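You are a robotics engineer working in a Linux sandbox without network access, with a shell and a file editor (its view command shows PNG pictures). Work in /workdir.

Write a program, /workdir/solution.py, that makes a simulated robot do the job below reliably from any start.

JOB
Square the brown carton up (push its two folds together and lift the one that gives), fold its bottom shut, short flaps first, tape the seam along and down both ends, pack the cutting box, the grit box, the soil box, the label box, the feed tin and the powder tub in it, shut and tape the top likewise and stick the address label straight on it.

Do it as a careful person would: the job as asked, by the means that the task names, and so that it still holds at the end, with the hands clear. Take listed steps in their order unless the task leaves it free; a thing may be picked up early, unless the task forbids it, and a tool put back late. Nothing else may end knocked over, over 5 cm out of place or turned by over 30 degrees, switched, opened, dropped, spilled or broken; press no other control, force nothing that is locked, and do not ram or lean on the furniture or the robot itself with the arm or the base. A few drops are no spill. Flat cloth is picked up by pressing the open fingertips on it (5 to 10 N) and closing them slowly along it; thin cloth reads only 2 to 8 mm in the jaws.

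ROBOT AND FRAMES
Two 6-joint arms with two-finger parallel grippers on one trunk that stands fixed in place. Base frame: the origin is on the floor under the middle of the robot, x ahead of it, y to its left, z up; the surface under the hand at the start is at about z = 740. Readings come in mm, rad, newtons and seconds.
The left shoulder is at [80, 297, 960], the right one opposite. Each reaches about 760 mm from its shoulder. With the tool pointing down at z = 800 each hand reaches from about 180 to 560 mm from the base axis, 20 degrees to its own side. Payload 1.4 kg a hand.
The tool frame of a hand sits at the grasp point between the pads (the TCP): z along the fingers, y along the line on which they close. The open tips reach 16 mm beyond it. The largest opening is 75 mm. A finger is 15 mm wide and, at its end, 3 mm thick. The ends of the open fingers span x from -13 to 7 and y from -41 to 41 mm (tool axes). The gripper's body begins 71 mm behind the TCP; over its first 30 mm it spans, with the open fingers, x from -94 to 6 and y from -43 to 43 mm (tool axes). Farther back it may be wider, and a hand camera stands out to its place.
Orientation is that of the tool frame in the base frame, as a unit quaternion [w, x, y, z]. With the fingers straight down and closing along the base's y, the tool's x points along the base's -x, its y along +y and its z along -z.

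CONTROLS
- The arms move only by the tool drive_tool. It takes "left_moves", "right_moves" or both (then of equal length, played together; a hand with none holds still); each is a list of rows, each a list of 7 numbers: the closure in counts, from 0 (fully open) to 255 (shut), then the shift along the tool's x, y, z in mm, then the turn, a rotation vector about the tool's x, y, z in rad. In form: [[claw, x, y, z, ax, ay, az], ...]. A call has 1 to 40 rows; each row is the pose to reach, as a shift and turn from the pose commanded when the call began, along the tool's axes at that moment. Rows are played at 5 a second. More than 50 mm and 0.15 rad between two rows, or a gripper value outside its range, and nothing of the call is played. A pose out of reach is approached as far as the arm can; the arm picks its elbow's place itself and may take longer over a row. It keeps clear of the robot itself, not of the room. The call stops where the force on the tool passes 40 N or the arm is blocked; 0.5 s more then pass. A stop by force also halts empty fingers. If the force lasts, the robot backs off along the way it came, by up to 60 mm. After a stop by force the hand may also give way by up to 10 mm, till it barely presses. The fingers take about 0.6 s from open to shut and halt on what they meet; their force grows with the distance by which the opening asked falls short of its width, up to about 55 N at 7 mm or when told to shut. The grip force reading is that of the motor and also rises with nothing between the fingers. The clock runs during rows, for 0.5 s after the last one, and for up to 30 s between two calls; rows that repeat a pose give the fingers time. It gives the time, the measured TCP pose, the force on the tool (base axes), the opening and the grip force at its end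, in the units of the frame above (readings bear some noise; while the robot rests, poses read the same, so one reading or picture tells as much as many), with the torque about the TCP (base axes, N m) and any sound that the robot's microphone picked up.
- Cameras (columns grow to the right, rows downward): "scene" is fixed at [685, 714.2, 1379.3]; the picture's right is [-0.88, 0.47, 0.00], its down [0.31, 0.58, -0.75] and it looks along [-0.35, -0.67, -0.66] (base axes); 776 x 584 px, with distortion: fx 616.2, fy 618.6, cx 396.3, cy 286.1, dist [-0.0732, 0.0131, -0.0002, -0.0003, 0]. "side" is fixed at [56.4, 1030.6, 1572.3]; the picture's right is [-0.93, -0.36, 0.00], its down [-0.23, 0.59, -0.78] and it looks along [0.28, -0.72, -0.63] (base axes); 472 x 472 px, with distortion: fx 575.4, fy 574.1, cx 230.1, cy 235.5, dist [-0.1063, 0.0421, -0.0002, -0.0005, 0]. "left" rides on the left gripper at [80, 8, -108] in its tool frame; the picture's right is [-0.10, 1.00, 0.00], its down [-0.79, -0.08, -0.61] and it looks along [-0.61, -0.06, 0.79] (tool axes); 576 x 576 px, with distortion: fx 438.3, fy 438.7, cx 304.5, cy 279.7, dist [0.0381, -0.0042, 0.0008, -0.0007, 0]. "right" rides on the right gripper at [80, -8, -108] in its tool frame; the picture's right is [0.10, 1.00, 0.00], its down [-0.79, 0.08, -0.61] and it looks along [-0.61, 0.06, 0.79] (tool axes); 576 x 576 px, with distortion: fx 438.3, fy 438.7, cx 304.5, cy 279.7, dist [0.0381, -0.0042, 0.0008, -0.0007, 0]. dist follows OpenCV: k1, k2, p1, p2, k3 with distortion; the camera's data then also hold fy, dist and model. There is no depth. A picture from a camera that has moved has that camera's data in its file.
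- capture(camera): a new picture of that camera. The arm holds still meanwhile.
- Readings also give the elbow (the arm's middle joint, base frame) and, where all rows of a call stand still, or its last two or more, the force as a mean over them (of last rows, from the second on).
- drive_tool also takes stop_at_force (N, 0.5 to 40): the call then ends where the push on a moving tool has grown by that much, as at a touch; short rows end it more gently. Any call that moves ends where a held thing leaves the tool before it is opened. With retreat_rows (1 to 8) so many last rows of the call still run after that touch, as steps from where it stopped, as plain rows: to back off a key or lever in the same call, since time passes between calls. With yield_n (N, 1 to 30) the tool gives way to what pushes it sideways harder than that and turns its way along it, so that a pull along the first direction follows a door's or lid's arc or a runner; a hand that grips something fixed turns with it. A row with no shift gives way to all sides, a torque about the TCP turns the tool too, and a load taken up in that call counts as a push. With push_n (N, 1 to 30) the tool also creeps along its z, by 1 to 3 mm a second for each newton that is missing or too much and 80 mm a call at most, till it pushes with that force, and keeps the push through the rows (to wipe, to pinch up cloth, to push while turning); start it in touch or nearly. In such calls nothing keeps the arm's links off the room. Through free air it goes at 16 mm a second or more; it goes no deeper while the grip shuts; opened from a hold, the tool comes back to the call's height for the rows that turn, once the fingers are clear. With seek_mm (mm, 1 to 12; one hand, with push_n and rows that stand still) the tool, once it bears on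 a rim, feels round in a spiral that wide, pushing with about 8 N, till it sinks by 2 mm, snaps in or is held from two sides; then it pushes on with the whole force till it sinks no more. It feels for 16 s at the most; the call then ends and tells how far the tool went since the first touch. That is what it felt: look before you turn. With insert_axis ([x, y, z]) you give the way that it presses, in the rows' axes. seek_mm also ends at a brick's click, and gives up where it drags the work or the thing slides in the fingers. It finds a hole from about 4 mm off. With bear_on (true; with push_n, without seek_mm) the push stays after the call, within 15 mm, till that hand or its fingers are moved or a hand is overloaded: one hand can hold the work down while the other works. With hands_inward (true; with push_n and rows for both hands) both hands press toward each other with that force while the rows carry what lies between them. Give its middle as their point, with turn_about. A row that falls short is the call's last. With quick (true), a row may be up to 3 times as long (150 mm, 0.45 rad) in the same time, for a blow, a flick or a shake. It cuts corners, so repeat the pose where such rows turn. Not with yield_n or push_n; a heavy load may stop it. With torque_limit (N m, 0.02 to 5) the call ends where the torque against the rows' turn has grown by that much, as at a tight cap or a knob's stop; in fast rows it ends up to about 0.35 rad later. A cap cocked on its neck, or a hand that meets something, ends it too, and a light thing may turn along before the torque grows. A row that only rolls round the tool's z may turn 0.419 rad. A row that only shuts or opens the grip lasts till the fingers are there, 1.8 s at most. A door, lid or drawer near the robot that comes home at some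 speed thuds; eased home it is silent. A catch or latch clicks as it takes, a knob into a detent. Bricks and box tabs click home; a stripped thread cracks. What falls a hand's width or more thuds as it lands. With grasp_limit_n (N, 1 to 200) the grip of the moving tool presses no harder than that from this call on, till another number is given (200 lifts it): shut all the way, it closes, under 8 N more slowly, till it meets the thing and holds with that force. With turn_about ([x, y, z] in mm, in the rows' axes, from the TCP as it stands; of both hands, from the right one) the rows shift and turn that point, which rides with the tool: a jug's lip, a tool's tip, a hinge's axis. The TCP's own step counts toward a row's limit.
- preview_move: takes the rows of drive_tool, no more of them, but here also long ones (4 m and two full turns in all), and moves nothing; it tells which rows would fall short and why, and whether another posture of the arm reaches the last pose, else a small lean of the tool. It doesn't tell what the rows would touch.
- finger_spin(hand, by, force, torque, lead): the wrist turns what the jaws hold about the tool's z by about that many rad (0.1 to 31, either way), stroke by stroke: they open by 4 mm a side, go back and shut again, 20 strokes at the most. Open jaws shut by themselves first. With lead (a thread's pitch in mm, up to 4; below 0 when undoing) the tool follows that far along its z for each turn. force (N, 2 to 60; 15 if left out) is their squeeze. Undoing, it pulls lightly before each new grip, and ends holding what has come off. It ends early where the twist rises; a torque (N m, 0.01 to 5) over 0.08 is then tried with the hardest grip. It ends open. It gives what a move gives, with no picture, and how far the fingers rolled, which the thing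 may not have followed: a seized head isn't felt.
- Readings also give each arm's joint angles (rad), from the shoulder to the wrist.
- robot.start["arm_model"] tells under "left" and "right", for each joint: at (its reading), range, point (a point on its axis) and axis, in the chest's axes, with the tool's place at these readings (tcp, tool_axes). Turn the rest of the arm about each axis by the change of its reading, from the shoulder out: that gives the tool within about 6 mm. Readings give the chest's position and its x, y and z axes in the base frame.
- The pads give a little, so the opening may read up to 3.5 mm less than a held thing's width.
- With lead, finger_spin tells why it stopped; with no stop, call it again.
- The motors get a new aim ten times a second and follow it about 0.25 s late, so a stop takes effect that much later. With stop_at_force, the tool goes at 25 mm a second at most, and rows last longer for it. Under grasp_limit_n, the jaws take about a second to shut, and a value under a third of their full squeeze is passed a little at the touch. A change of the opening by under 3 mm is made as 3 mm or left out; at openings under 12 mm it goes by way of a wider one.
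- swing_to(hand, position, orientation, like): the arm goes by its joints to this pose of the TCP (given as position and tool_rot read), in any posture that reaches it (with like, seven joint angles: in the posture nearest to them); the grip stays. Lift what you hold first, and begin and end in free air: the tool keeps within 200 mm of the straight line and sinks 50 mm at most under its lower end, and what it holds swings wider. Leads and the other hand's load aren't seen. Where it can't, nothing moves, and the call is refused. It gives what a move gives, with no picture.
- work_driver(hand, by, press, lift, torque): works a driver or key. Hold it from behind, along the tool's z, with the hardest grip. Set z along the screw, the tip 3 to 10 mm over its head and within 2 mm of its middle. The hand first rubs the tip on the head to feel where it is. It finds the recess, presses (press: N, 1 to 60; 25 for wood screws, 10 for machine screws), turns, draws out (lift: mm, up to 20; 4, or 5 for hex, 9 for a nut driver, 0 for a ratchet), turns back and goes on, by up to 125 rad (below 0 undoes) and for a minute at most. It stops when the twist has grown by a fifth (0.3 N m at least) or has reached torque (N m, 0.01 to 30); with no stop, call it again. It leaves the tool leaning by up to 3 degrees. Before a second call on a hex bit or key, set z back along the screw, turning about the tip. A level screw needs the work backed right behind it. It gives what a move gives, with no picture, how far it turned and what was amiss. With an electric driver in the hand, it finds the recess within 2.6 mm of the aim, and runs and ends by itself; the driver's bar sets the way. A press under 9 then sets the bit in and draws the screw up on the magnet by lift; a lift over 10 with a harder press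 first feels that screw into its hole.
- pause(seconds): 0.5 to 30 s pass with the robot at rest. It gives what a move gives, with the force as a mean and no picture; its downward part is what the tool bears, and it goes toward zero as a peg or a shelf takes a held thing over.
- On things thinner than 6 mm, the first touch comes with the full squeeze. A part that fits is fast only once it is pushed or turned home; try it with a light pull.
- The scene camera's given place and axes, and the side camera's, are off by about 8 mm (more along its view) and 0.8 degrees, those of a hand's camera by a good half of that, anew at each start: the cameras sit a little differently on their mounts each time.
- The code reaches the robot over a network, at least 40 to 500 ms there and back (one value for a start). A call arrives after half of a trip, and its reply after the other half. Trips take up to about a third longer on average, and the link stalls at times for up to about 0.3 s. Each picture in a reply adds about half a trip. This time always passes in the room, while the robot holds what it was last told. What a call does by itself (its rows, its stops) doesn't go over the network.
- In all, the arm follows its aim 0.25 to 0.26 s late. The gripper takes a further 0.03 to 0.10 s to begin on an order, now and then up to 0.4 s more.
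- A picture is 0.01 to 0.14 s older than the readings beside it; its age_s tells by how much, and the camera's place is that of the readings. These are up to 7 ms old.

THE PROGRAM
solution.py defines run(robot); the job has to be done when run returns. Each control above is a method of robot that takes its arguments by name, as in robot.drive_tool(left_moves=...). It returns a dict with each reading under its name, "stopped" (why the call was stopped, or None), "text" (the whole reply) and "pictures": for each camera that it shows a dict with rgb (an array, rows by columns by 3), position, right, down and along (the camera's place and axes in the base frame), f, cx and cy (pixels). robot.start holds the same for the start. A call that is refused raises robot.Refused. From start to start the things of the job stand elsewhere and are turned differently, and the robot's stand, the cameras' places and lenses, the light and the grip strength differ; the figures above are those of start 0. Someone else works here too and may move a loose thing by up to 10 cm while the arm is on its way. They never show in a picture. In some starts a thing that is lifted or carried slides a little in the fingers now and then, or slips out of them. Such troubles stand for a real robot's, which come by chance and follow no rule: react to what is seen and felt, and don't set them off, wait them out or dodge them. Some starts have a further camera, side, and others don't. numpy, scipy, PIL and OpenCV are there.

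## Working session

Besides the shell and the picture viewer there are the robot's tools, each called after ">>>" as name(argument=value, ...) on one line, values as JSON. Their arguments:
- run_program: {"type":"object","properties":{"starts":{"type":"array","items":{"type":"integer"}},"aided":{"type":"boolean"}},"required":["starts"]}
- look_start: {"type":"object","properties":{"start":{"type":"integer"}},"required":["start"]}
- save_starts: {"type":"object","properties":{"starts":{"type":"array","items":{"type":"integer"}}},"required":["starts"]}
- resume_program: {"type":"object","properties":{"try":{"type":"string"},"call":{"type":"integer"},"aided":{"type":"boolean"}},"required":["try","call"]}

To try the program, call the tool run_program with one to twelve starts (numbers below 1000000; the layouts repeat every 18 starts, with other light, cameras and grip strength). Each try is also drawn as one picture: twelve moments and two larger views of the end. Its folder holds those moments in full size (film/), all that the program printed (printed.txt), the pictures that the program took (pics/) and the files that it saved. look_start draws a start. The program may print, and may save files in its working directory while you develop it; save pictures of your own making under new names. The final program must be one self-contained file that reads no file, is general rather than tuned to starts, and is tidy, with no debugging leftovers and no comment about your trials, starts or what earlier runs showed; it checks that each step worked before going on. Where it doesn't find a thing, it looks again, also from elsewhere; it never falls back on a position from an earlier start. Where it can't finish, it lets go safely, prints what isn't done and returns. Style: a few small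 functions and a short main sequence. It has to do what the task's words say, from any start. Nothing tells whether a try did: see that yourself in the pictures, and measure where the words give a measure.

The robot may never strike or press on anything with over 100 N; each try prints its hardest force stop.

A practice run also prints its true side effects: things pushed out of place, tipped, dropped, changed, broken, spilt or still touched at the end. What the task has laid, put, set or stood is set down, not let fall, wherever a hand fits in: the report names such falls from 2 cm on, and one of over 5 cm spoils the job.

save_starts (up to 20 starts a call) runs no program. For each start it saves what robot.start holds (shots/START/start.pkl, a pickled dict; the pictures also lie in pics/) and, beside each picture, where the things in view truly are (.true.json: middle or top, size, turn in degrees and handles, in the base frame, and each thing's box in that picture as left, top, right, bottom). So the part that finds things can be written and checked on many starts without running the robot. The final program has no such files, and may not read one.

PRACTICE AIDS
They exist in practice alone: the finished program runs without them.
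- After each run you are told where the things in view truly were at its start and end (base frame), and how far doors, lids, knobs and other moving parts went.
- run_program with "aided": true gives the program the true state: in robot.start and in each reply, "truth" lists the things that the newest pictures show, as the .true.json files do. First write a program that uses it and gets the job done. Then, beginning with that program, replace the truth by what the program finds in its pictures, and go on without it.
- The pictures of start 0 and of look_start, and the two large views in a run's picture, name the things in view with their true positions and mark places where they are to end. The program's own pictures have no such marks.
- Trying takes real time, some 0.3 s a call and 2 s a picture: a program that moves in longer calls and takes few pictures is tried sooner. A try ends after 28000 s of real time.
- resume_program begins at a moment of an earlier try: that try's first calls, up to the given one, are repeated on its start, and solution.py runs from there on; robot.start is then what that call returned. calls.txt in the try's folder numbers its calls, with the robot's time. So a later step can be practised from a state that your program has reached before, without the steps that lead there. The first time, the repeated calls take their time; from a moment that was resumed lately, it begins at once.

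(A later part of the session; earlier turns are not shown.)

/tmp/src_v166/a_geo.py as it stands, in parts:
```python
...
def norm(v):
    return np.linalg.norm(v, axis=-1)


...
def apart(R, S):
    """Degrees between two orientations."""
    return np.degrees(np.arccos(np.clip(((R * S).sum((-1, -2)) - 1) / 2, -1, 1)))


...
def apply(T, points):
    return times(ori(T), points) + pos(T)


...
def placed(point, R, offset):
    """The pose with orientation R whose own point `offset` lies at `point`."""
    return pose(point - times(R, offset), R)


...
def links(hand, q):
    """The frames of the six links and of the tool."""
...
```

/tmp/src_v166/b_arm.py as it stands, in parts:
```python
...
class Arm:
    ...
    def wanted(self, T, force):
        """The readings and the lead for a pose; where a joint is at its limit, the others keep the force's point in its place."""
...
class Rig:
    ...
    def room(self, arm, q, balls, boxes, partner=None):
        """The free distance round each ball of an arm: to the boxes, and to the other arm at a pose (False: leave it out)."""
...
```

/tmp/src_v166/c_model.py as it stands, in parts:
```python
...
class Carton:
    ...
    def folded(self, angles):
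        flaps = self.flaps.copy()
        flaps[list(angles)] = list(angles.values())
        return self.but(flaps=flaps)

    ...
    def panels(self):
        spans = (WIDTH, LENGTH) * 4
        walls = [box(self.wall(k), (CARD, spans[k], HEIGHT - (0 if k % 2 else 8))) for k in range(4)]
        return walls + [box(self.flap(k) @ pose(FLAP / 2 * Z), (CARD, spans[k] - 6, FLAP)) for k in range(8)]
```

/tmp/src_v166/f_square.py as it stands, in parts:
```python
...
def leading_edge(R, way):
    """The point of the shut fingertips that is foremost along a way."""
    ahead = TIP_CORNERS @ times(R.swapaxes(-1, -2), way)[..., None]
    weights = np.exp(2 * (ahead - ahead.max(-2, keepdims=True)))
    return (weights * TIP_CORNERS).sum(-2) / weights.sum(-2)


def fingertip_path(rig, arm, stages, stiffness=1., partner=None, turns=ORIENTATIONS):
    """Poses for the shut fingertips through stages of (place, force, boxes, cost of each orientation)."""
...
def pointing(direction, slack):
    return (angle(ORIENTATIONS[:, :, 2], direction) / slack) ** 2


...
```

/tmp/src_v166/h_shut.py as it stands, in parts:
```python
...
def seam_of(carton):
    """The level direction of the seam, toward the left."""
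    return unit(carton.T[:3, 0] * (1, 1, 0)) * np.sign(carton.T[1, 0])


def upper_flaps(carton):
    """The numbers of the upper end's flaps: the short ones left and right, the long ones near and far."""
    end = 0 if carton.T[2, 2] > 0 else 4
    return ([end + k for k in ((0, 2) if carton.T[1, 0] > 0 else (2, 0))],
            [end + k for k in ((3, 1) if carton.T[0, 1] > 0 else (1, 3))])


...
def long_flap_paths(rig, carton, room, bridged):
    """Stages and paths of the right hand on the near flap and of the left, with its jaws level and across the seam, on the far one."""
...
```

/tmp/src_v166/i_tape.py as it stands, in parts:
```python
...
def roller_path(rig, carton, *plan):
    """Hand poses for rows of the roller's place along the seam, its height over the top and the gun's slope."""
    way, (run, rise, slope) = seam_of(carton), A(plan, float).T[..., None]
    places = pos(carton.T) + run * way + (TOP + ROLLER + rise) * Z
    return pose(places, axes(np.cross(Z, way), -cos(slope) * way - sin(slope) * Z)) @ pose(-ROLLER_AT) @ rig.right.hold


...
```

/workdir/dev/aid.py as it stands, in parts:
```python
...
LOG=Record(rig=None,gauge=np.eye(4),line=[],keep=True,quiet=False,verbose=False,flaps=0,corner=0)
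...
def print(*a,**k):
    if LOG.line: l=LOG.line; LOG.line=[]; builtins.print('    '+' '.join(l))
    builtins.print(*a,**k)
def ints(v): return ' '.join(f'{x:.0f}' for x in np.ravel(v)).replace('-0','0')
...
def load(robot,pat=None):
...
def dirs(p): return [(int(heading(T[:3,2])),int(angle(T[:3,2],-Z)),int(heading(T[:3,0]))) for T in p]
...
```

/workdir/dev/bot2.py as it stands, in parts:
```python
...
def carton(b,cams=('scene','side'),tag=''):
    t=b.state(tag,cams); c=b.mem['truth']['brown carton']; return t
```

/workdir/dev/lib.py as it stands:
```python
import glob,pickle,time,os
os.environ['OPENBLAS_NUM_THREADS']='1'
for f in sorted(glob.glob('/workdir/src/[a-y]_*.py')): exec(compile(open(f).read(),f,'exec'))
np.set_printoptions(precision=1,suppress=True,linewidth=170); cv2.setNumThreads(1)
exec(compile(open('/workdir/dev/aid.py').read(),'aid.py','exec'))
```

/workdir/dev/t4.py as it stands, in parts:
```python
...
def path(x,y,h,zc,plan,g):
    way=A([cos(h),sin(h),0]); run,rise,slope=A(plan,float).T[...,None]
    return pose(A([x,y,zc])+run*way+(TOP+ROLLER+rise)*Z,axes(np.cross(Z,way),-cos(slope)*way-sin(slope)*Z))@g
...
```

View /workdir/runs/166_start53/film.png

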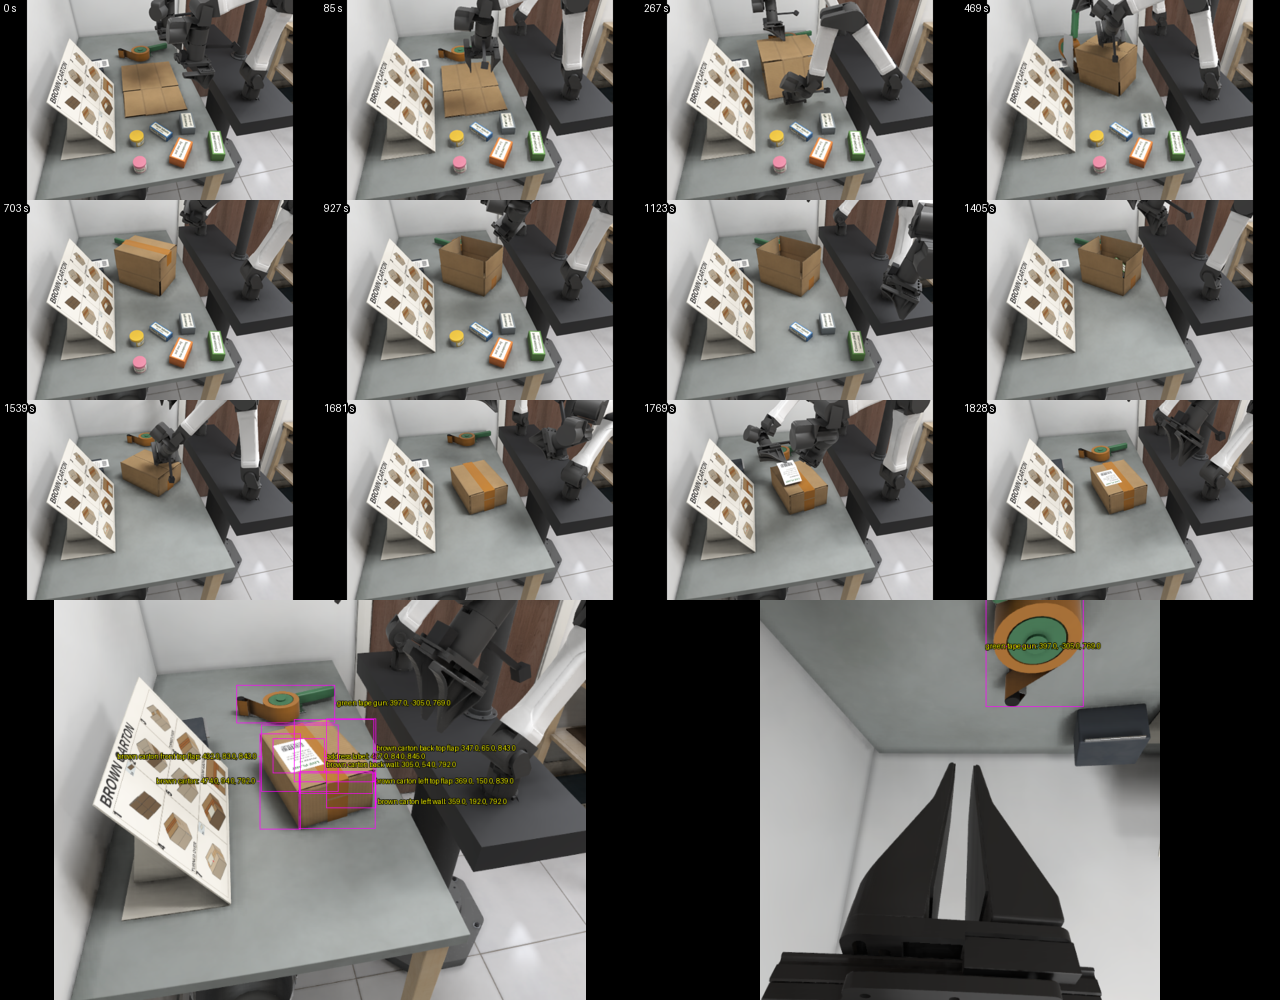

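```bash
cd /workdir; f=$(grep -l 17-5110 /tmp/logs166/*); cat $f | cut -c1-900; ls dev/looks | grep 17-5110 | tr '\n' ' '; sed -n '235,265p;735,780p' runs/166_start53/calls.txt | cut -c1-150
```

```text
  c73 at 408 6 h89 k2 | guess 22 -120 0 r1 | seen 0 0 0 r0 k0 q89/32
    [align scene 3 -3 2 -4 -3 2 48] [align side -2 -1 5 1 1 7 23] [board -3 77 0 66]
=== 17-5110 cams ['scene', 'side'] y862 worst 2 near 200
0 make_room @74
    gun:1(100 0 -8 0)
gun at 390 -309 769 16
    [tape gu 76 e4 2 1 q40/1] [tape gu 93 e4 1 1 q15/3]
1 square_up @94
    c100
  c109 at 403 -127 h95 k2 | guess 4 -7 -1 r6 | seen -1 -1 -1 r0 k0 q75/4
    [ahead 2 4] [ahead 34 -1] [ahead 62 5] [ahead 88 0] [ahead 100 -1] c138(402 -142 h94 k89)
2 stand_on_end @139
  c161 at 410 -51 h138 k86 f[1 1 12 1 0 0 0 0] | guess -8 11 0 r0 | seen 1 1 0 r0 k0 f[1 -1 2 2] q77/4
3 fold_in @162
    tip:4 tip:4 tip:4 tip:4 c182(408 -48 h138 k88 f99 -2 99 -1)
4 seal @183
    tip:5 tip:5 c198(412 -53 h138 k92 f93 90 94 90) [tape gu 200 e-4 -3 0 q42/1] [gun 3 -1 -7 0 56] [gun -24 0 0 -2 11]
Trouble: the tape gun does not sit in the hand as it should
    [astray right 16 2 12 5]
  c225 at 412 -43 h139 k88 f[92 53 94 53 0 0 0 0] | guess 1 -10 0 r2 | seen 0 1 0 r0 k-0 f[-5 -1 0 0] q80/4
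  c242 at 414 -51 h140 k92 f[93 90 94 90 0 0 0 0] | guess -2 9 0 r1 | seen 1 0 0 r0 k1 f[-3 0 -4 0] q54/3
    [tape gu 244 e-56 -55 0 q33/1] [tape gu 248 e116 30 2 q12/3] gun:0(100 0 -8 0)
gun at 431 -469 769 16
    [tape gu 250 e2 3 2 q41/1] [tape gu 263 e-108 -27 1 q17/3] [tape gu 265 e-4 -3 0 q43/1] [gun 2 -1 -6 0 55] [gun -1 0 0 -3 62] [wall -2] roll:38(136 -57 48) roll:2(-60 0 78) [wall 1 8 rip] <300 snap> <302 stopped in row 38 (right hand): the held thing left the tool>
Trouble: something slipped out of the right hand
    [tape gu 308 e2 0 0 q12/3] c316 [tape 99 99 99 99 99 99 98 99]
5 turn_over @319
    tip:10 c337 tip:6 <338 left hand the arm would meet the robot's body>
  c356 at 424 -44 h141 k92 f[90 90 90 90 0 0 0 1] | guess -12 -6 0 r3 | seen 0 2 0 r0 k-0 f[-1 1 1 0] q78/4
6 pack @357
    powdl>:23 c380 c397 powdr:6 c425 feedl>:16 c448 feedr:13 [feed ti 451 e-1 3 0 q36/1] c476 soill:6
  c504 at 381 -44 h142 k92 f[90 90 90 90 -1 0 -2 1] | guess 9 2 0 r3 | seen 0 2 0 r0 k-0 f[-1 2 1 0] q71/4
    tip:6 c521 cuttl:16 [cutting 524 e-2 -13 1 q28/1] [feel 36] [feel 36] [feel 37] [feel 36] [feel 36] [feel 37] [feel 36] [feel 36] [feel 36]
  c560 at 386 -36 h141 k92 f[90 90 90 90 -1 -1 -2 0] | guess 16 -6 0 r3 | seen 0 1 0 r0 k0 f[0 0 0 0] q73/4
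    gritl>:13 [grit bo 563 e0 4 -1 q40/1] c573 gritl>:13 [grit bo 576 e2 4 0 q38/1] c598 c615 gritr:7 c640 label:16 [feel 31] [feel 31] [feel 32] [feel 32] [feel 31] [feel 31] [feel 32] [feel 33] [feel 31]
  c674 at 393 -46 h139 k92 f[90 90 90 90 -1 -1 -6 0] | guess 8 -6 0 r2 | seen 0 1 0 r0 k-0 f[0 1 1 0] q76/4
7 fold_in @675
    tip:5 tip:4 tip:5 tip:4 c693(393 -46 h139 k92 f73 -1 72 0)
8 seal @694
    <703 left hand the arm would meet the other arm> <705 right hand the arm would meet the other arm>
  c722 at 395 -49 h131 k91 f[90 90 90 90 90 90 90 90] | guess -2 4 0 r8 | seen 0 0 0 r1 k-0 f[0 0 0 0] q59/3
    gun:2(100 0 0 180)
gun at 445 -424 769 136
    [tape gu 724 e3 -1 1 q45/1] [tape gu 740 e-113 -75 58 q17/3] [tape gu 742 e-4 -2 1 q42/1] [gun 3 -1 -7 0 56] [gun 1 0 0 -1 67] [wall -1] roll:45(136 -57 48) roll:0(-40 0 65) <773 stopped in row 3 (left hand): the arm was blocked (hand on something outside)>
Trouble: the tape gun is held up
    router:1048 <776 the left forearm leant on something, up to 5 N> <776 snap> c789(395 -49 h131 k91 f90 90 90 90) [tape 99 99 99 99 99 99 99 99]
9 put_gun_back @792
    pick:1(29 0) lay:1(385 75 106) c809 gun:1(100 0 -8 0)
gun at 324 -502 769 14
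    [tape gu 828 e1 2 1 q19/3] gun:1(100 0 -8 0)
gun at 413 -308 769 17
    [tape gu 830 e2 3 1 q41/1] [tape gu 843 e1 2 2 q18/3]
10 label_carton @844
    pick:1(29 0) [label 3 -1 -1 13 q65] c889 [label 0 2 0 q56]
DONE 
  end @896 sim 1828 real 1698 cpu 245 mem 604
17-5110_0058_thing.pkl 17-5110_0075_thing.pkl 17-5110_0076_thing.pkl 17-5110_0082_carton.pkl 17-5110_0091_carton.pkl 17-5110_0093_thing.pkl 17-5110_0100_carton.pkl 17-5110_0109_carton.pkl 17-5110_0121_carton.pkl 17-5110_0138_carton.pkl 17-5110_0143_carton.pkl 17-5110_0161_carton.pkl 17-5110_0163_carton.pkl 17-5110_0179_carton.pkl 17-5110_0182_carton.pkl 17-5110_0182_thing.pkl 17-5110_0198_carton.pkl 17-5110_0200_thing.pkl 17-5110_0225_carton.pkl 17-5110_0242_carton.pkl 17-5110_0244_thing.pkl 17-5110_0248_thing.pkl 17-5110_0250_thing.pkl 17-5110_0255_carton.pkl 17-5110_0263_thing.pkl 17-5110_0265_thing.pkl 17-5110_0274_carton.pkl 17-5110_0290_carton.pkl 17-5110_0293_thing.pkl 17-5110_0308_thing.pkl 17-5110_0316_carton.pkl 17-5110_0318_tape.pkl 17-5110_0337_carton.pkl 17-5110_0341_carton.pkl 17-5110_0343_tape.pkl 17-5110_0356_carton.pkl 17-5110_0360_thing.pkl 17-5110_0361_carton.pkl 17-5110_0378_carton.pkl 17-5110_0380_carton.pkl 17-5110_0382_thing.pkl 17-5110_0397_carton.pkl 17-5110_0400_thing.pkl 17-5110_0401_carton.pkl 17-5110_0402_carton.pkl 17-5110_0418_carton.pkl 17-5110_0419_carton.pkl 17-5110_0421_thing.pkl 17-5110_0422_thing.pkl 17-5110_0425_carton.pkl 17-5110_0428_thing.pkl 17-5110_0445_carton.pkl 17-5110_0447_carton.pkl 17-5110_0448_carton.pkl 17-5110_0448_thing.pkl 17-5110_0450_thing.pkl 17-5110_0451_thing.pkl 17-5110_0469_carton.pkl 17-5110_0472_carton.pkl 17-5110_0472_thing.pkl 17-5110_0475_thing.pkl 17-5110_0476_carton.pkl 17-5110_0479_thing.pkl 17-5110_0493_carton.pkl 17-5110_0496_carton.pkl 17-5110_0496_thing.pkl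 17-5110_0499_thing.pkl 17-5110_0504_carton.pkl 17-5110_0519_carton.pkl 17-5110_0521_carton.pkl 17-5110_0522_thing.pkl 17-5110_0523_carton.pkl 17-5110_0524_thing.pkl 17-5110_0526_thing.pkl 17-5110_0528_thing.pkl 17-5110_0544_carton.pkl 17-5110_0547_thing.pkl 17-5110_0549_carton.pkl 17-5110_0560_carton.pkl 17-5110_0563_thing.pkl 17-5110_0565_carton.pkl 17-5110_0567_thing.pkl 17-5110_0568_carton.pkl 17-5110_0568_thing.pkl 17-5110_0571_thing.pkl 17-5110_0572_thing.pkl 17-5110_0573_carton.pkl 17-5110_0576_thing.pkl 17-5110_0594_carton.pkl 17-5110_0595_carton.pkl 17-5110_0597_thing.pkl 17-5110_0598_carton.pkl 17-5110_0611_carton.pkl 17-5110_0614_thing.pkl 17-5110_0615_carton.pkl 17-5110_0618_thing.pkl 17-5110_0619_carton.pkl 17-5110_0622_thing.pkl 17-5110_0636_carton.pkl 17-5110_0639_thing.pkl 17-5110_0640_carton.pkl 17-5110_0643_thing.pkl 17-5110_0645_carton.pkl 17-5110_0648_thing.pkl 17-5110_0669_carton.pkl 17-5110_0672_carton.pkl 17-5110_0672_thing.pkl 17-5110_0674_carton.pkl 17-5110_0675_thing.pkl 17-5110_0693_carton.pkl 17-5110_0694_carton.pkl 17-5110_0697_thing.pkl 17-5110_0706_carton.pkl 17-5110_0719_carton.pkl 17-5110_0722_carton.pkl 17-5110_0722_thing.pkl 17-5110_0723_carton.pkl 17-5110_0724_thing.pkl 17-5110_0740_thing.pkl 17-5110_0742_thing.pkl 17-5110_0744_carton.pkl 17-5110_0752_carton.pkl 17-5110_0755_thing.pkl 17-5110_0760_carton.pkl 17-5110_0778_carton.pkl 17-5110_0781_thing.pkl 17-5110_0789_carton.pkl 17-5110_0791_tape.pkl 17-5110_0795_carton.pkl 17-5110_0803_carton.pkl 17-5110_0806_thing.pkl 17-5110_0809_carton.pkl 17-5110_0811_thing.pkl 17-5110_0814_carton.pkl 17-5110_0828_thing.pkl 17-5110_0829_carton.pkl 17-5110_0830_carton.pkl 17-5110_0830_thing.pkl 17-5110_0832_thing.pkl 17-5110_0843_thing.pkl 17-5110_0848_thing.pkl 17-5110_0854_carton.pkl 17-5110_0857_thing.pkl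 17-5110_0866_label.pkl 17-5110_0880_carton.pkl 17-5110_0883_thing.pkl 17-5110_0889_carton.pkl 17-5110_0893_label.pkl 17-5110_0896_thing.pkl 17-5110_0904_carton.pkl 17-5110_0920_carton.pkl 17-5110_0923_thing.pkl 17-5110_0948_carton.pkl 17-5110_0964_carton.pkl 17-5110_0967_thing.pkl 17-5110_0991_carton.pkl 17-5110_0994_thing.pkl 17-5110_0998_thing.pkl 17-5110_1023_carton.pkl 17-5110_1039_carton.pkl 17-5110_1042_thing.pkl 17-5110_1064_carton.pkl 17-5110_1067_thing.pkl 17-5110_1089_carton.pkl 17-5110_1092_thing.pkl 17-5110_1113_carton.pkl 17-5110_1130_carton.pkl 17-5110_1133_thing.pkl 17-5110_1173_carton.pkl 235 546.9 s drive_tool
236 549.8 s drive_tool
237 554.9 s drive_tool
238 557.1 s drive_tool
239 561.4 s drive_tool
240 561.6 s capture
241 562.0 s capture
242 562.3 s capture
243 568.3 s drive_tool
244 568.6 s capture
245 576.4 s drive_tool
246 576.6 s capture
247 576.9 s capture
248 577.3 s capture
249 580.3 s drive_tool
250 580.5 s capture
251 582.2 s drive_tool
252 583.6 s drive_tool
253 585.5 s drive_tool
254 586.9 s drive_tool
255 588.7 s drive_tool
256 589.8 s drive_tool
257 591.1 s drive_tool
258 592.9 s drive_tool
259 594.2 s drive_tool
260 596.0 s drive_tool
261 596.3 s capture
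262 596.6 s capture
263 597.0 s capture
264 604.5 s drive_tool
265 604.8 s capture
735 1530.3 s drive_tool
736 1531.6 s drive_tool
737 1538.7 s drive_tool
738 1538.9 s capture
739 1539.2 s capture
740 1539.6 s capture
741 1547.3 s drive_tool
742 1547.5 s capture
743 1549.1 s drive_tool
744 1550.2 s drive_tool
745 1551.5 s drive_tool
746 1552.7 s drive_tool
747 1554.6 s drive_tool
748 1554.8 s capture
749 1556.5 s drive_tool
750 1564.0 s drive_tool
751 1564.2 s capture
752 1565.4 s drive_tool
753 1566.6 s drive_tool
754 1567.7 s drive_tool
755 1569.0 s drive_tool
756 1570.4 s drive_tool
757 1571.9 s drive_tool
758 1573.1 s drive_tool
759 1574.4 s drive_tool
760 1575.5 s drive_tool
761 1576.9 s drive_tool
762 1578.2 s drive_tool
763 1580.7 s drive_tool
764 1583.2 s drive_tool
765 1585.3 s drive_tool
766 1587.8 s drive_tool
767 1590.2 s drive_tool
768 1592.1 s drive_tool
769 1593.9 s drive_tool
770 1595.3 s drive_tool
771 1596.8 s drive_tool
772 1598.3 s drive_tool
773 1600.1 s drive_tool
774 1601.1 s swing_to
775 1602.0 s swing_to
776 1611.8 s drive_tool
777 1615.6 s drive_tool
778 1616.7 s drive_tool
779 1618.0 s drive_tool
780 1619.8 s drive_tool
```

```bash
cd /workdir; f=$(grep -l 00-6586 /tmp/logs166/*); sed -n '/^7 fold/,/^9 put/p' $f | cut -c1-900; grep -h "blocked" /tmp/logs1[456]*/* | grep -o "<[0-9]* stopped[^>]*blocked[^>]*>" | sort | uniq -c; cat src/c_model.py; sed -n 1,224p src/a_geo.py | grep -n "STIFF\|GIVE\|FRICTION\|LOW\|HIGH"
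```

```text
7 fold_in @462
  c477 at 377 -79 h148 k91 f[90 90 90 90 -1 43 -1 1] | guess 29 25 0 r8 | seen 0 0 0 r0 k-0 f[-1 -39 3 2] q65/4
spoilt
    c494(402 -61 h139 k91 f-1 43 -1 1) tip:26 tip:5 tip:6 <503 stopped in row 5 (left hand): at 53 N>
Trouble: a flap does not give
  c513 at 413 -83 h145 k91 f[90 90 90 90 1 43 1 1] | guess -11 22 0 r7 | seen 1 0 0 r0 k-0 f[0 0 2 0] q72/4
    tip:5 c529 lead:0(0 0 -20 0) lead:22(0 -30 30 0) lead:1(0 -30 -30 0) lead:24(0 -30 30 0)
  c545 at 419 -43 h138 k91 f[90 90 90 90 1 42 2 2] | guess -12 -18 0 r1 | seen 1 0 0 r1 k-1 f[1 -37 2 -1] q69/4
    tip:27 tip:5 tip:5
Trouble: a flap does not give
  c564 at 397 -21 h131 k91 f[90 90 90 90 1 42 1 1] | guess 23 -22 0 r6 | seen 1 0 0 r0 k0 f[0 -4 2 1] q79/4
    c580 lead:0(0 0 -20 0) lead:22(0 -30 30 0) lead:1(0 -30 -30 0) lead:10(0 -30 60 180) <586 right hand the arm would meet the robot's body>
  c597 at 395 -72 h141 k91 f[90 90 90 90 1 0 1 -11] | guess 10 11 0 r1 | seen 1 1 0 r0 k-1 f[-2 2 3 -1] q69/4
    tip:9 tip:8 tip:4 c617(396 -70 h142 k91 f75 0 75 -11)
8 seal @618
    tip:12 tip:12 <637 stopped in row 20 (left hand): the arm was blocked (hand on something outside)> c645(397 -70 h142 k91 f89 72 89 75) [tape gu 647 e-1 -3 0 q45/1] [gun 5 -1 -5 0 59] [gun -1 0 0 -2 76] <656 stopped in row 10 (left hand): the arm was blocked (hand on something outside)> [wall 1] roll:28(136 -57 48) roll:0(-40 0 65) <677 snap> [wall -86 68 rip snap] [strip broke ] [gun -1 0 0 2 76] [astray left 15 -2 17 4] <692 stopped in row 10 (left hand): the arm was blocked (hand on something outside)> [wall 55]
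Trouble: the carton is not where it was seen
    routel:53
  c713 at 322 -25 h104 k91 f[90 90 90 90 88 48 88 46] | guess 76 -45 0 r37 | seen 2 0 0 r0 k0 f[11 -1 -7 -2] q72/4
  c730 at 399 -61 h144 k91 f[90 90 90 90 88 48 88 46] | guess 3 1 0 r6 | seen 2 1 0 r0 k-0 f[11 -1 -7 -2] q74/4
    c746(399 -61 h144 k91 f90 90 90 90) [tape gu 748 e-1 -3 0 q43/1] [gun 3 -1 -6 0 60] [gun -1 0 0 -2 77] [wall 1] roll:29(136 -57 48) roll:0(-40 0 65) [wall 2 11 rip] <777 snap, rip> <780 snap> c792 [tape 99 99 99 99 99 99 99 99]
9 put_gun_back @795
      1 <149 stopped in row 12 (right hand): the arm was blocked>
      1 <178 stopped in row 12 (right hand): the arm was blocked>
      1 <207 stopped in row 12 (right hand): the arm was blocked>
      1 <232 stopped in row 16 (right hand): the arm was blocked>
      1 <236 stopped in row 12 (right hand): the arm was blocked>
      1 <241 stopped in row 8 (right hand): the arm was blocked>
      1 <256 stopped in row 12 (right hand): the arm was blocked>
      1 <299 stopped in row 3 (left hand): the arm was blocked (hand on something outside)>
      1 <346 stopped in row 22 (left hand): the arm was blocked (hand on something outside)>
      1 <368 stopped in row 10 (left hand): the arm was blocked (hand on something outside)>
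      1 <637 stopped in row 20 (left hand): the arm was blocked (hand on something outside)>
      1 <656 stopped in row 10 (left hand): the arm was blocked (hand on something outside)>
      1 <692 stopped in row 10 (left hand): the arm was blocked (hand on something outside)>
      1 <706 stopped in row 9 (right hand): the arm was blocked>
      1 <708 stopped in row 3 (right hand): the arm was blocked>
      1 <710 stopped in row 2 (right hand): the arm was blocked>
      1 <712 stopped in row 3 (right hand): the arm was blocked>
      1 <714 stopped in row 4 (right hand): the arm was blocked>
      1 <716 stopped in row 3 (right hand): the arm was blocked (forearm on something outside>
      1 <718 stopped in row 3 (right hand): the arm was blocked>
      1 <720 stopped in row 3 (right hand): the arm was blocked (forearm on something outside>
      1 <734 stopped in row 1 (left hand): the arm was blocked (hand on something outside)>
      1 <749 stopped in row 9 (right hand): the arm was blocked>
      1 <752 stopped in row 3 (right hand): the arm was blocked (forearm on something outside>
      1 <755 stopped in row 3 (right hand): the arm was blocked>
      1 <758 stopped in row 3 (right hand): the arm was blocked (forearm on something outside>
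      1 <761 stopped in row 3 (right hand): the arm was blocked>
      1 <764 stopped in row 3 (right hand): the arm was blocked (forearm on something outside>
      1 <767 stopped in row 4 (right hand): the arm was blocked>
      1 <770 stopped in row 3 (right hand): the arm was blocked (forearm on something outside>
      1 <773 stopped in row 3 (left hand): the arm was blocked (hand on something outside)>
      1 <802 stopped in row 8 (right hand): the arm was blocked>
      1 <805 stopped in row 3 (right hand): the arm was blocked>
      1 <808 stopped in row 3 (right hand): the arm was blocked>
      1 <809 stopped in row 5 (left hand): the arm was blocked (hand on something outside)>
      1 <812 stopped in row 3 (right hand): the arm was blocked (forearm on something outside>
      1 <814 stopped in row 3 (right hand): the arm was blocked>
      1 <816 stopped in row 3 (right hand): the arm was blocked (forearm on something outside>
      1 <818 stopped in row 3 (right hand): the arm was blocked>
      1 <820 stopped in row 3 (right hand): the arm was blocked (forearm on something outside>
      1 <849 stopped in row 9 (right hand): the arm was blocked>
      1 <852 stopped in row 3 (right hand): the arm was blocked>
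      1 <855 stopped in row 3 (right hand): the arm was blocked>
      1 <858 stopped in row 3 (right hand): the arm was blocked (forearm on something outside>
      1 <861 stopped in row 3 (right hand): the arm was blocked>
      1 <862 stopped in row 5 (left hand): the arm was blocked (hand on something outside)>
      1 <865 stopped in row 3 (right hand): the arm was blocked (forearm on something outside>
      1 <867 stopped in row 5 (right hand): the arm was blocked>
      1 <869 stopped in row 3 (right hand): the arm was blocked (forearm on something outside>

# ---------------------------------------------------------------- the carton's build

LENGTH, WIDTH, HEIGHT, FLAP, CARD = 240., 170., 101., 86., 3.5
TOP = HEIGHT / 2 + CARD / 2


class Carton:
    """x runs along the long walls, z along the tube. The flaps are counted +x, +y, -x, -y, first at the +z end."""

    def __init__(self, T, corner=90., flaps=(0,) * 8):
        self.T, self.corner, self.flaps = T, corner, A(flaps, float)

    def but(self, **changes):
        return Carton(**{**vars(self), **changes})

    def folded(self, angles):
        flaps = self.flaps.copy()
        flaps[list(angles)] = list(angles.values())
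        return self.but(flaps=flaps)

    def wall(self, k):
        """A wall's frame: at its middle, x outward, z along the tube."""
        across = times(turn(Z, self.corner), X)
        middle, out = (WIDTH / 2 * across, Y) if k % 2 else (LENGTH / 2 * X, np.cross(across, Z))
        sign = 1 if k % 4 < 2 else -1
        return self.T @ pose(sign * (middle + CARD / 2 * out), axes(Z, sign * out))

    def flap(self, k):
        """A flap's frame: at the middle of its crease, x outward, z toward its free edge."""
        end = pose(R=turn(X, 180. * (k > 3))) @ pose((0, 0, HEIGHT / 2 - (0 if k % 2 else 4)))
        return self.wall(k) @ end @ pose(R=turn(Y, -(self.flaps[..., k])))

    def panels(self):
        spans = (WIDTH, LENGTH) * 4
        walls = [box(self.wall(k), (CARD, spans[k], HEIGHT - (0 if k % 2 else 8))) for k in range(4)]
        return walls + [box(self.flap(k) @ pose(FLAP / 2 * Z), (CARD, spans[k] - 6, FLAP)) for k in range(8)]

142:LOW = A([-2.5, -1.536, .3, -1.536, -1.536, -2.059])
143:HIGH = A([2.5, 2.059, 3.054, 1.536, 1.536, 2.059])
144:STIFFNESS = A([80, 80, 80, 10, 10, 10.])                  # of the motors, N m / rad
146:GIVE = FLEX / 2                                           # the same under a load on the tool
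147:FRICTION = np.radians([.27, .57, .55, .45, .48, .39])     # how far a joint trails its command
172:    return q, np.minimum(np.minimum(q - LOW, HIGH - q).min(-1), (264 + fore - np.hypot(out, up)) / 100)
```

View /workdir/runs/166_start54/film.png

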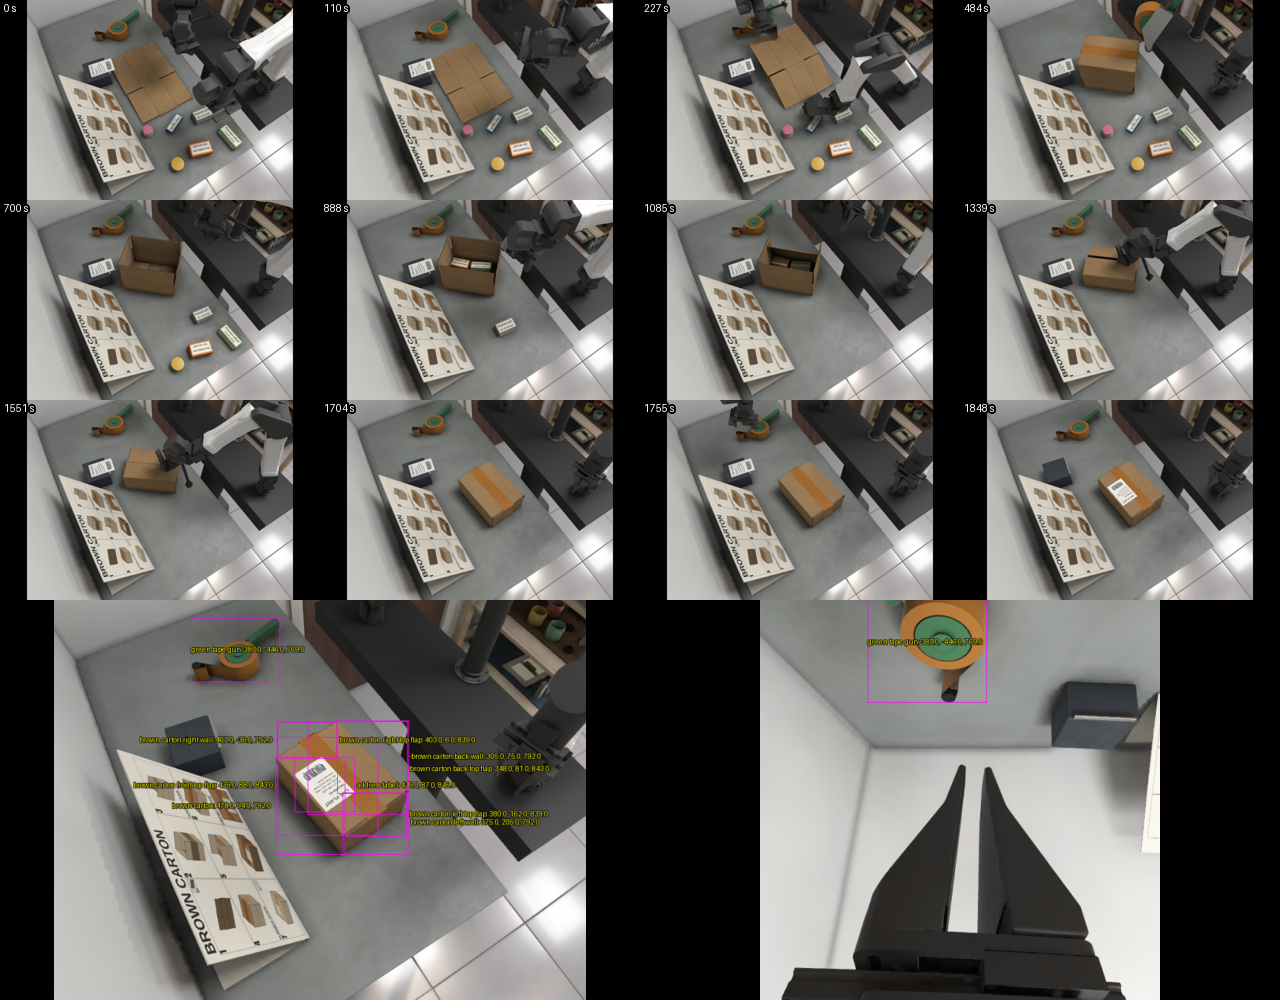

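```bash
cd /workdir/dev; cat > t25.py <<'E'
from lib import *
LOG.quiet=True
import lib
lib.note=lambda *a:None
fs=sorted(glob.glob('/workdir/dev/states/*_[48]_*.pkl'),key=os.path.getmtime)[-12:]
for f in fs:
    rig,scene,i=load(None,os.path.basename(f)[:-4]); left,right=rig.arms; carton=scene.carton; left.width=right.width=0; left.point=TIP
    stages,paths=long_flap_paths(rig,carton,scene.room(),bool(scene.packed))
    R=ori(paths[left][-1]); seam=seam_of(carton)
    over=placed(pos(carton.T)+TOP*Z+(65 if scene.packed else 15)*seam,R,leading_edge(R,-Z)*(1,0,1))
    q,lead=left.wanted(over,HOLDING); a,b=links('left',q)[-1],links('left',q+lead)[-1]
    s=f'{os.path.basename(f)[:14]} dir{dirs([over])} lead {norm(pos(a)-pos(b)):.0f}mm {apart(ori(a),ori(b)):.1f}deg q{ints(np.degrees(lead)*10)}'
    c=carton.folded({k: 90 for pair in upper_flaps(carton) for k in pair}); boxes=scene.room(GUN)+c.panels()
    if right.hold is None or 1: right.hold=TAPING_GRIP; right.load=list(np.c_[apply(inv(TAPING_GRIP), GUN_BALLS[:, :3]), GUN_BALLS[:, 3]])
    slope=48; way=seam
    passing = roller_path(rig, c, (30, 0, slope + 10), (80, 0, slope), (END, 4, slope), (END + 12, -57, slope))
    st = [(pos(c.T) + TOP * Z + 45 * way + 52 * np.cross(way, Z), -15 * Z, boxes, pointing(-Z, 35))] * 5
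    aside = fingertip_path(rig, left, st, 1000, [roller_path(rig,c,(-40,0,65))[0], *passing])[0]
    for F in (HOLDING,17*(-Z+5/27*way)):
        q,lead=left.wanted(aside,F); a,b=links('left',q)[-1],links('left',q+lead)[-1]
        s+=f' | {norm(pos(a)-pos(b)):.0f}mm {apart(ori(a),ori(b)):.1f}deg'
    print(s,dirs([aside]))
E
python3 t25.py; grep -l "left hand): the arm was blocked" /tmp/logs1*/*
```

```text
03-5962_4_172_ dir[(-85, 49, 94)] lead 114mm 22.7deg q0 57 44 117 64 0 | 75mm 12.2deg | 78mm 14.6deg [(-109, 38, 158)]
00-6586_4_179_ dir[(-85, 49, 94)] lead 114mm 22.8deg q0 56 44 119 63 0 | 74mm 12.3deg | 77mm 14.7deg [(-109, 38, 158)]
07-7180_4_207_ dir[(-85, 49, 94)] lead 111mm 22.5deg q0 56 44 115 66 0 | 76mm 12.9deg | 79mm 15.0deg [(-109, 38, 172)]
17-5110_4_183_ dir[(-87, 49, 92)] lead 107mm 21.7deg q0 56 43 105 72 0 | 103mm 20.8deg | 117mm 24.5deg [(-69, 48, 166)]
05-7702_4_253_ dir[(-85, 49, 94)] lead 115mm 22.5deg q0 56 44 115 65 0 | 74mm 12.1deg | 78mm 14.5deg [(-109, 38, 158)]
06-6357_4_189_ dir[(-90, 49, 89)] lead 101mm 20.7deg q0 52 42 98 77 0 | 89mm 18.0deg | 99mm 20.9deg [(-82, 56, 161)]
03-5962_8_536_ dir[(-87, 10, 92)] lead 56mm 8.3deg q0 51 30 2 -7 0 | 77mm 12.9deg | 84mm 15.2deg [(-109, 38, 172)]
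07-7180_8_536_ dir[(-85, 49, 94)] lead 106mm 21.3deg q0 50 39 114 66 0 | 74mm 10.6deg | 75mm 12.2deg [(-129, 32, 172)]
05-7702_8_576_ dir[(-85, 49, 94)] lead 110mm 21.5deg q0 50 39 116 65 0 | 71mm 9.8deg | 73mm 11.3deg [(-129, 32, 155)]
06-6357_8_504_ dir[(-90, 49, 89)] lead 91mm 18.9deg q0 45 36 91 82 0 | 101mm 20.0deg | 120mm 24.3deg [(-69, 48, 146)]
00-6586_8_618_ dir[(-68, 49, 111)] lead 127mm 24.6deg q0 51 42 152 31 0 | 70mm 10.0deg | 72mm 11.5deg [(-129, 32, 155)]
17-5110_8_694_ dir[(-85, 49, 94)] lead 104mm 20.9deg q0 49 38 111 69 0 | 83mm 15.7deg | 101mm 20.3deg [(-77, 35, 160)]
/tmp/logs143/log_15868.txt
/tmp/logs143/log_15909.txt
/tmp/logs159/log_18052.txt
/tmp/logs166/log_19607.txt
/tmp/logs166/log_19627.txt
```

```bash
cd /workdir/dev; sed -i "s/s+=f' | {norm(pos(a)-pos(b)):.0f}mm {apart(ori(a),ori(b)):.1f}deg'/s+=f' | {norm(pos(a)-pos(b)):.0f}mm q{ints(np.degrees(lead)*10)}'/; s/for F in (HOLDING,17\*(-Z+5\/27\*way)):/for F in (17*(-Z+5\/27*way),17*(-Z-5\/27*way)):/" t25.py; python3 t25.py; grep -h -B1 -A1 "left hand): the arm was blocked" /tmp/logs143/log_15868.txt /tmp/logs143/log_15909.txt /tmp/logs159/log_18052.txt | cut -c1-420; sed -n 135,200p ../src/a_geo.py
```

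```text
03-5962_4_172_ dir[(-85, 49, 94)] lead 114mm 22.7deg q0 57 44 117 64 0 | 78mm q0 53 32 13 118 28 | 75mm q0 51 23 -63 108 24 [(-109, 38, 158)]
00-6586_4_179_ dir[(-85, 49, 94)] lead 114mm 22.8deg q0 56 44 119 63 0 | 77mm q0 52 33 16 117 28 | 73mm q0 50 23 -60 109 24 [(-109, 38, 158)]
07-7180_4_207_ dir[(-85, 49, 94)] lead 111mm 22.5deg q0 56 44 115 66 0 | 79mm q0 51 32 9 128 29 | 75mm q0 49 23 -64 116 21 [(-109, 38, 172)]
17-5110_4_183_ dir[(-87, 49, 92)] lead 107mm 21.7deg q0 56 43 105 72 0 | 117mm q1 54 48 141 75 23 | 90mm q-1 52 36 72 81 21 [(-69, 48, 166)]
05-7702_4_253_ dir[(-85, 49, 94)] lead 115mm 22.5deg q0 56 44 115 65 0 | 78mm q0 52 32 12 118 28 | 73mm q0 50 23 -63 107 24 [(-109, 38, 158)]
06-6357_4_189_ dir[(-90, 49, 89)] lead 101mm 20.7deg q0 52 42 98 77 0 | 99mm q1 48 44 105 105 25 | 80mm q-1 47 32 45 110 26 [(-82, 56, 161)]
03-5962_8_536_ dir[(-87, 10, 92)] lead 56mm 8.3deg q0 51 30 2 -7 0 | 84mm q0 53 32 9 128 29 | 72mm q0 48 20 -63 116 21 [(-109, 38, 172)]
07-7180_8_536_ dir[(-85, 49, 94)] lead 106mm 21.3deg q0 50 39 114 66 0 | 75mm q0 53 27 -33 114 23 | 75mm q0 48 17 -107 95 13 [(-129, 32, 172)]
05-7702_8_576_ dir[(-85, 49, 94)] lead 110mm 21.5deg q0 50 39 116 65 0 | 73mm q0 53 27 -31 104 24 | 72mm q0 48 17 -109 88 19 [(-129, 32, 155)]
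06-6357_8_504_ dir[(-90, 49, 89)] lead 91mm 18.9deg q0 45 36 91 82 0 | 120mm q1 51 45 143 71 13 | 83mm q-1 46 30 73 71 15 [(-69, 48, 146)]
00-6586_8_618_ dir[(-68, 49, 111)] lead 127mm 24.6deg q0 51 42 152 31 0 | 72mm q-1 53 28 -26 104 24 | 72mm q1 47 17 -104 92 19 [(-129, 32, 155)]
17-5110_8_694_ dir[(-85, 49, 94)] lead 104mm 20.9deg q0 49 38 111 69 0 | 101mm q0 54 42 98 76 20 | 67mm q0 49 27 17 75 18 [(-77, 35, 160)]
  c799 at 391 -57 h141 k92 f[90 90 90 90 -3 53 98 91] | guess -24 23 0 r1 | seen 0 -1 0 r0 k-0 f[93 37 -8 -1] q69/3
    <800 hardest press of base, trunk or arm so far: 47 N> [tape gu 801 e-5 -13 -18 q29/1] <802 the right forearm leant on something, up to 14 N> <802 hardest press of base, trunk or arm so far: 47 N> <802 stopped in row 8 (right hand): the arm was blocked> <803 hardest press of base, trunk or arm so far: 47 N> <805 the right forearm leant on something, up to 44 N> <805 hardest press of base, trunk or arm so far: 47 
Trouble: the right arm does not get where it should
--
  c846 at 410 -74 h142 k92 f[90 90 90 90 -4 90 90 90] | guess -14 14 0 r1 | seen 1 -1 0 r0 k-0 f[94 0 0 0] q64/3
    <847 hardest press of base, trunk or arm so far: 48 N> [tape gu 848 e-50 -19 90 q9/1] <849 the right forearm leant on something, up to 13 N> <849 hardest press of base, trunk or arm so far: 48 N> <849 stopped in row 9 (right hand): the arm was blocked> <850 hardest press of base, trunk or arm so far: 48 N> <852 the right forearm leant on something, up to 32 N> <852 hardest press of base, trunk or arm so far: 48 N
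Trouble: the right arm does not get where it should
--
  c279 at 468 -80 h150 k92 f[91 90 93 90 0 0 0 0] | guess -46 7 0 r7 | seen 1 -4 0 r0 k1 f[-1 0 -3 0] q48/3
    [tape gu 282 e-1 -3 1 q48/1] [gun 0 -1 -6 0 69] [astray right -3 1 14 1] [gun 1 0 0 1 77] [wall 5] <299 stopped in row 3 (left hand): the arm was blocked (hand on something outside)>
Trouble: the tape gun is held up
--
  c314 at 446 -77 h146 k92 f[91 90 92 90 0 0 0 0] | guess 24 -7 0 r3 | seen 0 -1 0 r0 k0 f[-6 -7 -12 -6] q80/4
    [tape 99 99 99 99 99 99 00 99] [tape 99 99 99 99 99 99 00 99] [tape 99 99 99 99 99 99 00 99] [tape 99 99 99 99 99 99 00 99] <346 stopped in row 22 (left hand): the arm was blocked (hand on something outside)> <347 right hand joint 4 at its end (1 is at the shoulder)>
  c354 at 468 -93 h150 k92 f[91 90 92 90 0 0 0 0] | guess -22 14 0 r5 | seen 0 0 0 r0 k0 f[-1 0 -2 0] q61/3
    [gun 0 -3 -7 0 66] [gun 2 0 0 1 78] <368 stopped in row 10 (left hand): the arm was blocked (hand on something outside)> [wall 55]
Trouble: the carton is not where it was seen
--
7 fold_in @707
    c723(399 -61 h138 k92 f-1 25 -3 -10) tip:7 tip:4 tip:7 tip:4 <734 stopped in row 1 (left hand): the arm was blocked (hand on something outside)>
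Trouble: a flap does not give
HANDS = ('left', 'right')
SIDE = {'left': 1, 'right': -1}
DOWN = axes(-Z, -X)
FORWARD = axes(X, -Z)
TIP, BEYOND = A([-1., 0, 16]), A([0, 0, 60.])
FINGER = ((14.5, -8, 3), (0, -17, 6), (-20, -30, 9), (-35, -48, 15), (-52, -75, 24))    # z, least x, thickness
JOINTS = ((Z, (60, 0, 960)), (Y, (20, 0, 0)), (Y, (0, 0, 264)), (Y, (245, 0, 60)), (Z, (74, 0, 0)), (X, (0, 0, 0)))
LOW = A([-2.5, -1.536, .3, -1.536, -1.536, -2.059])
HIGH = A([2.5, 2.059, 3.054, 1.536, 1.536, 2.059])
STIFFNESS = A([80, 80, 80, 10, 10, 10.])                  # of the motors, N m / rad
FLEX = np.radians([.05, .05, .03, .35, 1.4, .6])          # behind the motors, rad / N m
GIVE = FLEX / 2                                           # the same under a load on the tool
FRICTION = np.radians([.27, .57, .55, .45, .48, .39])     # how far a joint trails its command
MASSES = ((1, (0, 0, 132), 1.4), (2, (122, 0, 55), 1.), (3, (40, 0, 20), .45), (4, (0, 0, 0), .4), (5, (70, 0, 0), .7))


def links(hand, q):
    """The frames of the six links and of the tool."""
    T, frames = pose(300 * SIDE[hand] * Y), []
    for (axis, offset), a in zip(JOINTS, np.moveaxis(q - [0, 0, np.pi / 2, 0, 0, 0], -1, 0)):
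        T = T @ pose(offset, rot(a[..., None] * axis))
        frames.append(T)
    return frames + [T @ pose((166.3, 0, -44), FORWARD)]


def joints(hand, T):
    """The joint angles for a tool pose, and their least margin to a limit (below 0: out of reach)."""
    x, y, z = np.moveaxis(apply(T, (-44, 0, -166.3)) - (60, 300 * SIDE[hand], 960), -1, 0)
    swivel = np.arctan2(y, x)
    R = rot(-swivel[..., None] * Z) @ ori(T) @ FORWARD.T
    pitch = np.arctan2(-R[..., 2, 0], R[..., 0, 0])
    out, up, fore = np.hypot(x, y) - 20 - 74 * np.cos(pitch), z + 74 * np.sin(pitch), np.hypot(245, 60)
    bend = np.arccos(np.clip((out ** 2 + up ** 2 - 264 ** 2 - fore ** 2) / (2 * 264 * fore), -1, 1))
    shoulder = np.arctan2(out, up) - np.arctan2(fore * np.sin(bend), 264 + fore * np.cos(bend))
    elbow = bend + np.arctan2(60, 245)
    q = np.stack([swivel, shoulder, elbow, (pitch - shoulder - elbow + 1.5 * np.pi) % (2 * np.pi) - np.pi,
                  np.arcsin(np.clip(R[..., 1, 0], -1, 1)), np.arctan2(-R[..., 1, 2], R[..., 1, 1])], -1)
    return q, np.minimum(np.minimum(q - LOW, HIGH - q).min(-1), (264 + fore - np.hypot(out, up)) / 100)


def torques(frames, point, force):
    """The joint torques (N m) of a force that acts at a point."""
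    return np.stack([(times(ori(T), axis) * np.cross(point - pos(T), force)).sum(-1) / 1000
                     for T, (axis, _) in zip(frames, JOINTS)], -1)


def sag(frames):
    """How far the joints bend under the arm's own weight."""
    return FLEX * sum(torques(frames, apply(frames[k], centre), -9.81 * mass * Z) * (np.arange(6) <= k)
                      for k, centre, mass in MASSES)


def hull(hand, width):
    """Balls that outline an arm, as rows of link, x, y, z and radius."""
    balls = [(1, 0, 0, z, 42) for z in (130, 200, 264)] + [(2, x, 0, 60, 38) for x in (60, 120, 180, 245)]
    balls += [(3, 40, 0, 45, 35), (3, 74, 0, 58, 38), (4, 0, 0, 0, 34), (4, 45, 0, 0, 34),
              (6, 80, 8 * SIDE[hand], -108, 21), (6, 52, 0, -115, 9), (6, 36, 0, -117, 9), (6, 20, 0, -120, 9)]
    balls += [(6, x, y, -80, 10) for x in (-84, -58, -30, -4) for y in (-33, 0, 33)]
    balls += [(6, x, side * (width / 2 + 22), -66, 9) for x in (-85, -58, -30, -3) for side in (-1, 1)]
    for z, back, thick in FINGER:
        balls += [(6, x, side * (width + thick) / 2, z, thick / 2) for side in (-1, 1)
                  for x in np.linspace(back + thick / 2, 6 - thick / 2, 2 if z > -10 else 3)]
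    return A(balls, float)


def ball_centres(hand, q, balls):
```

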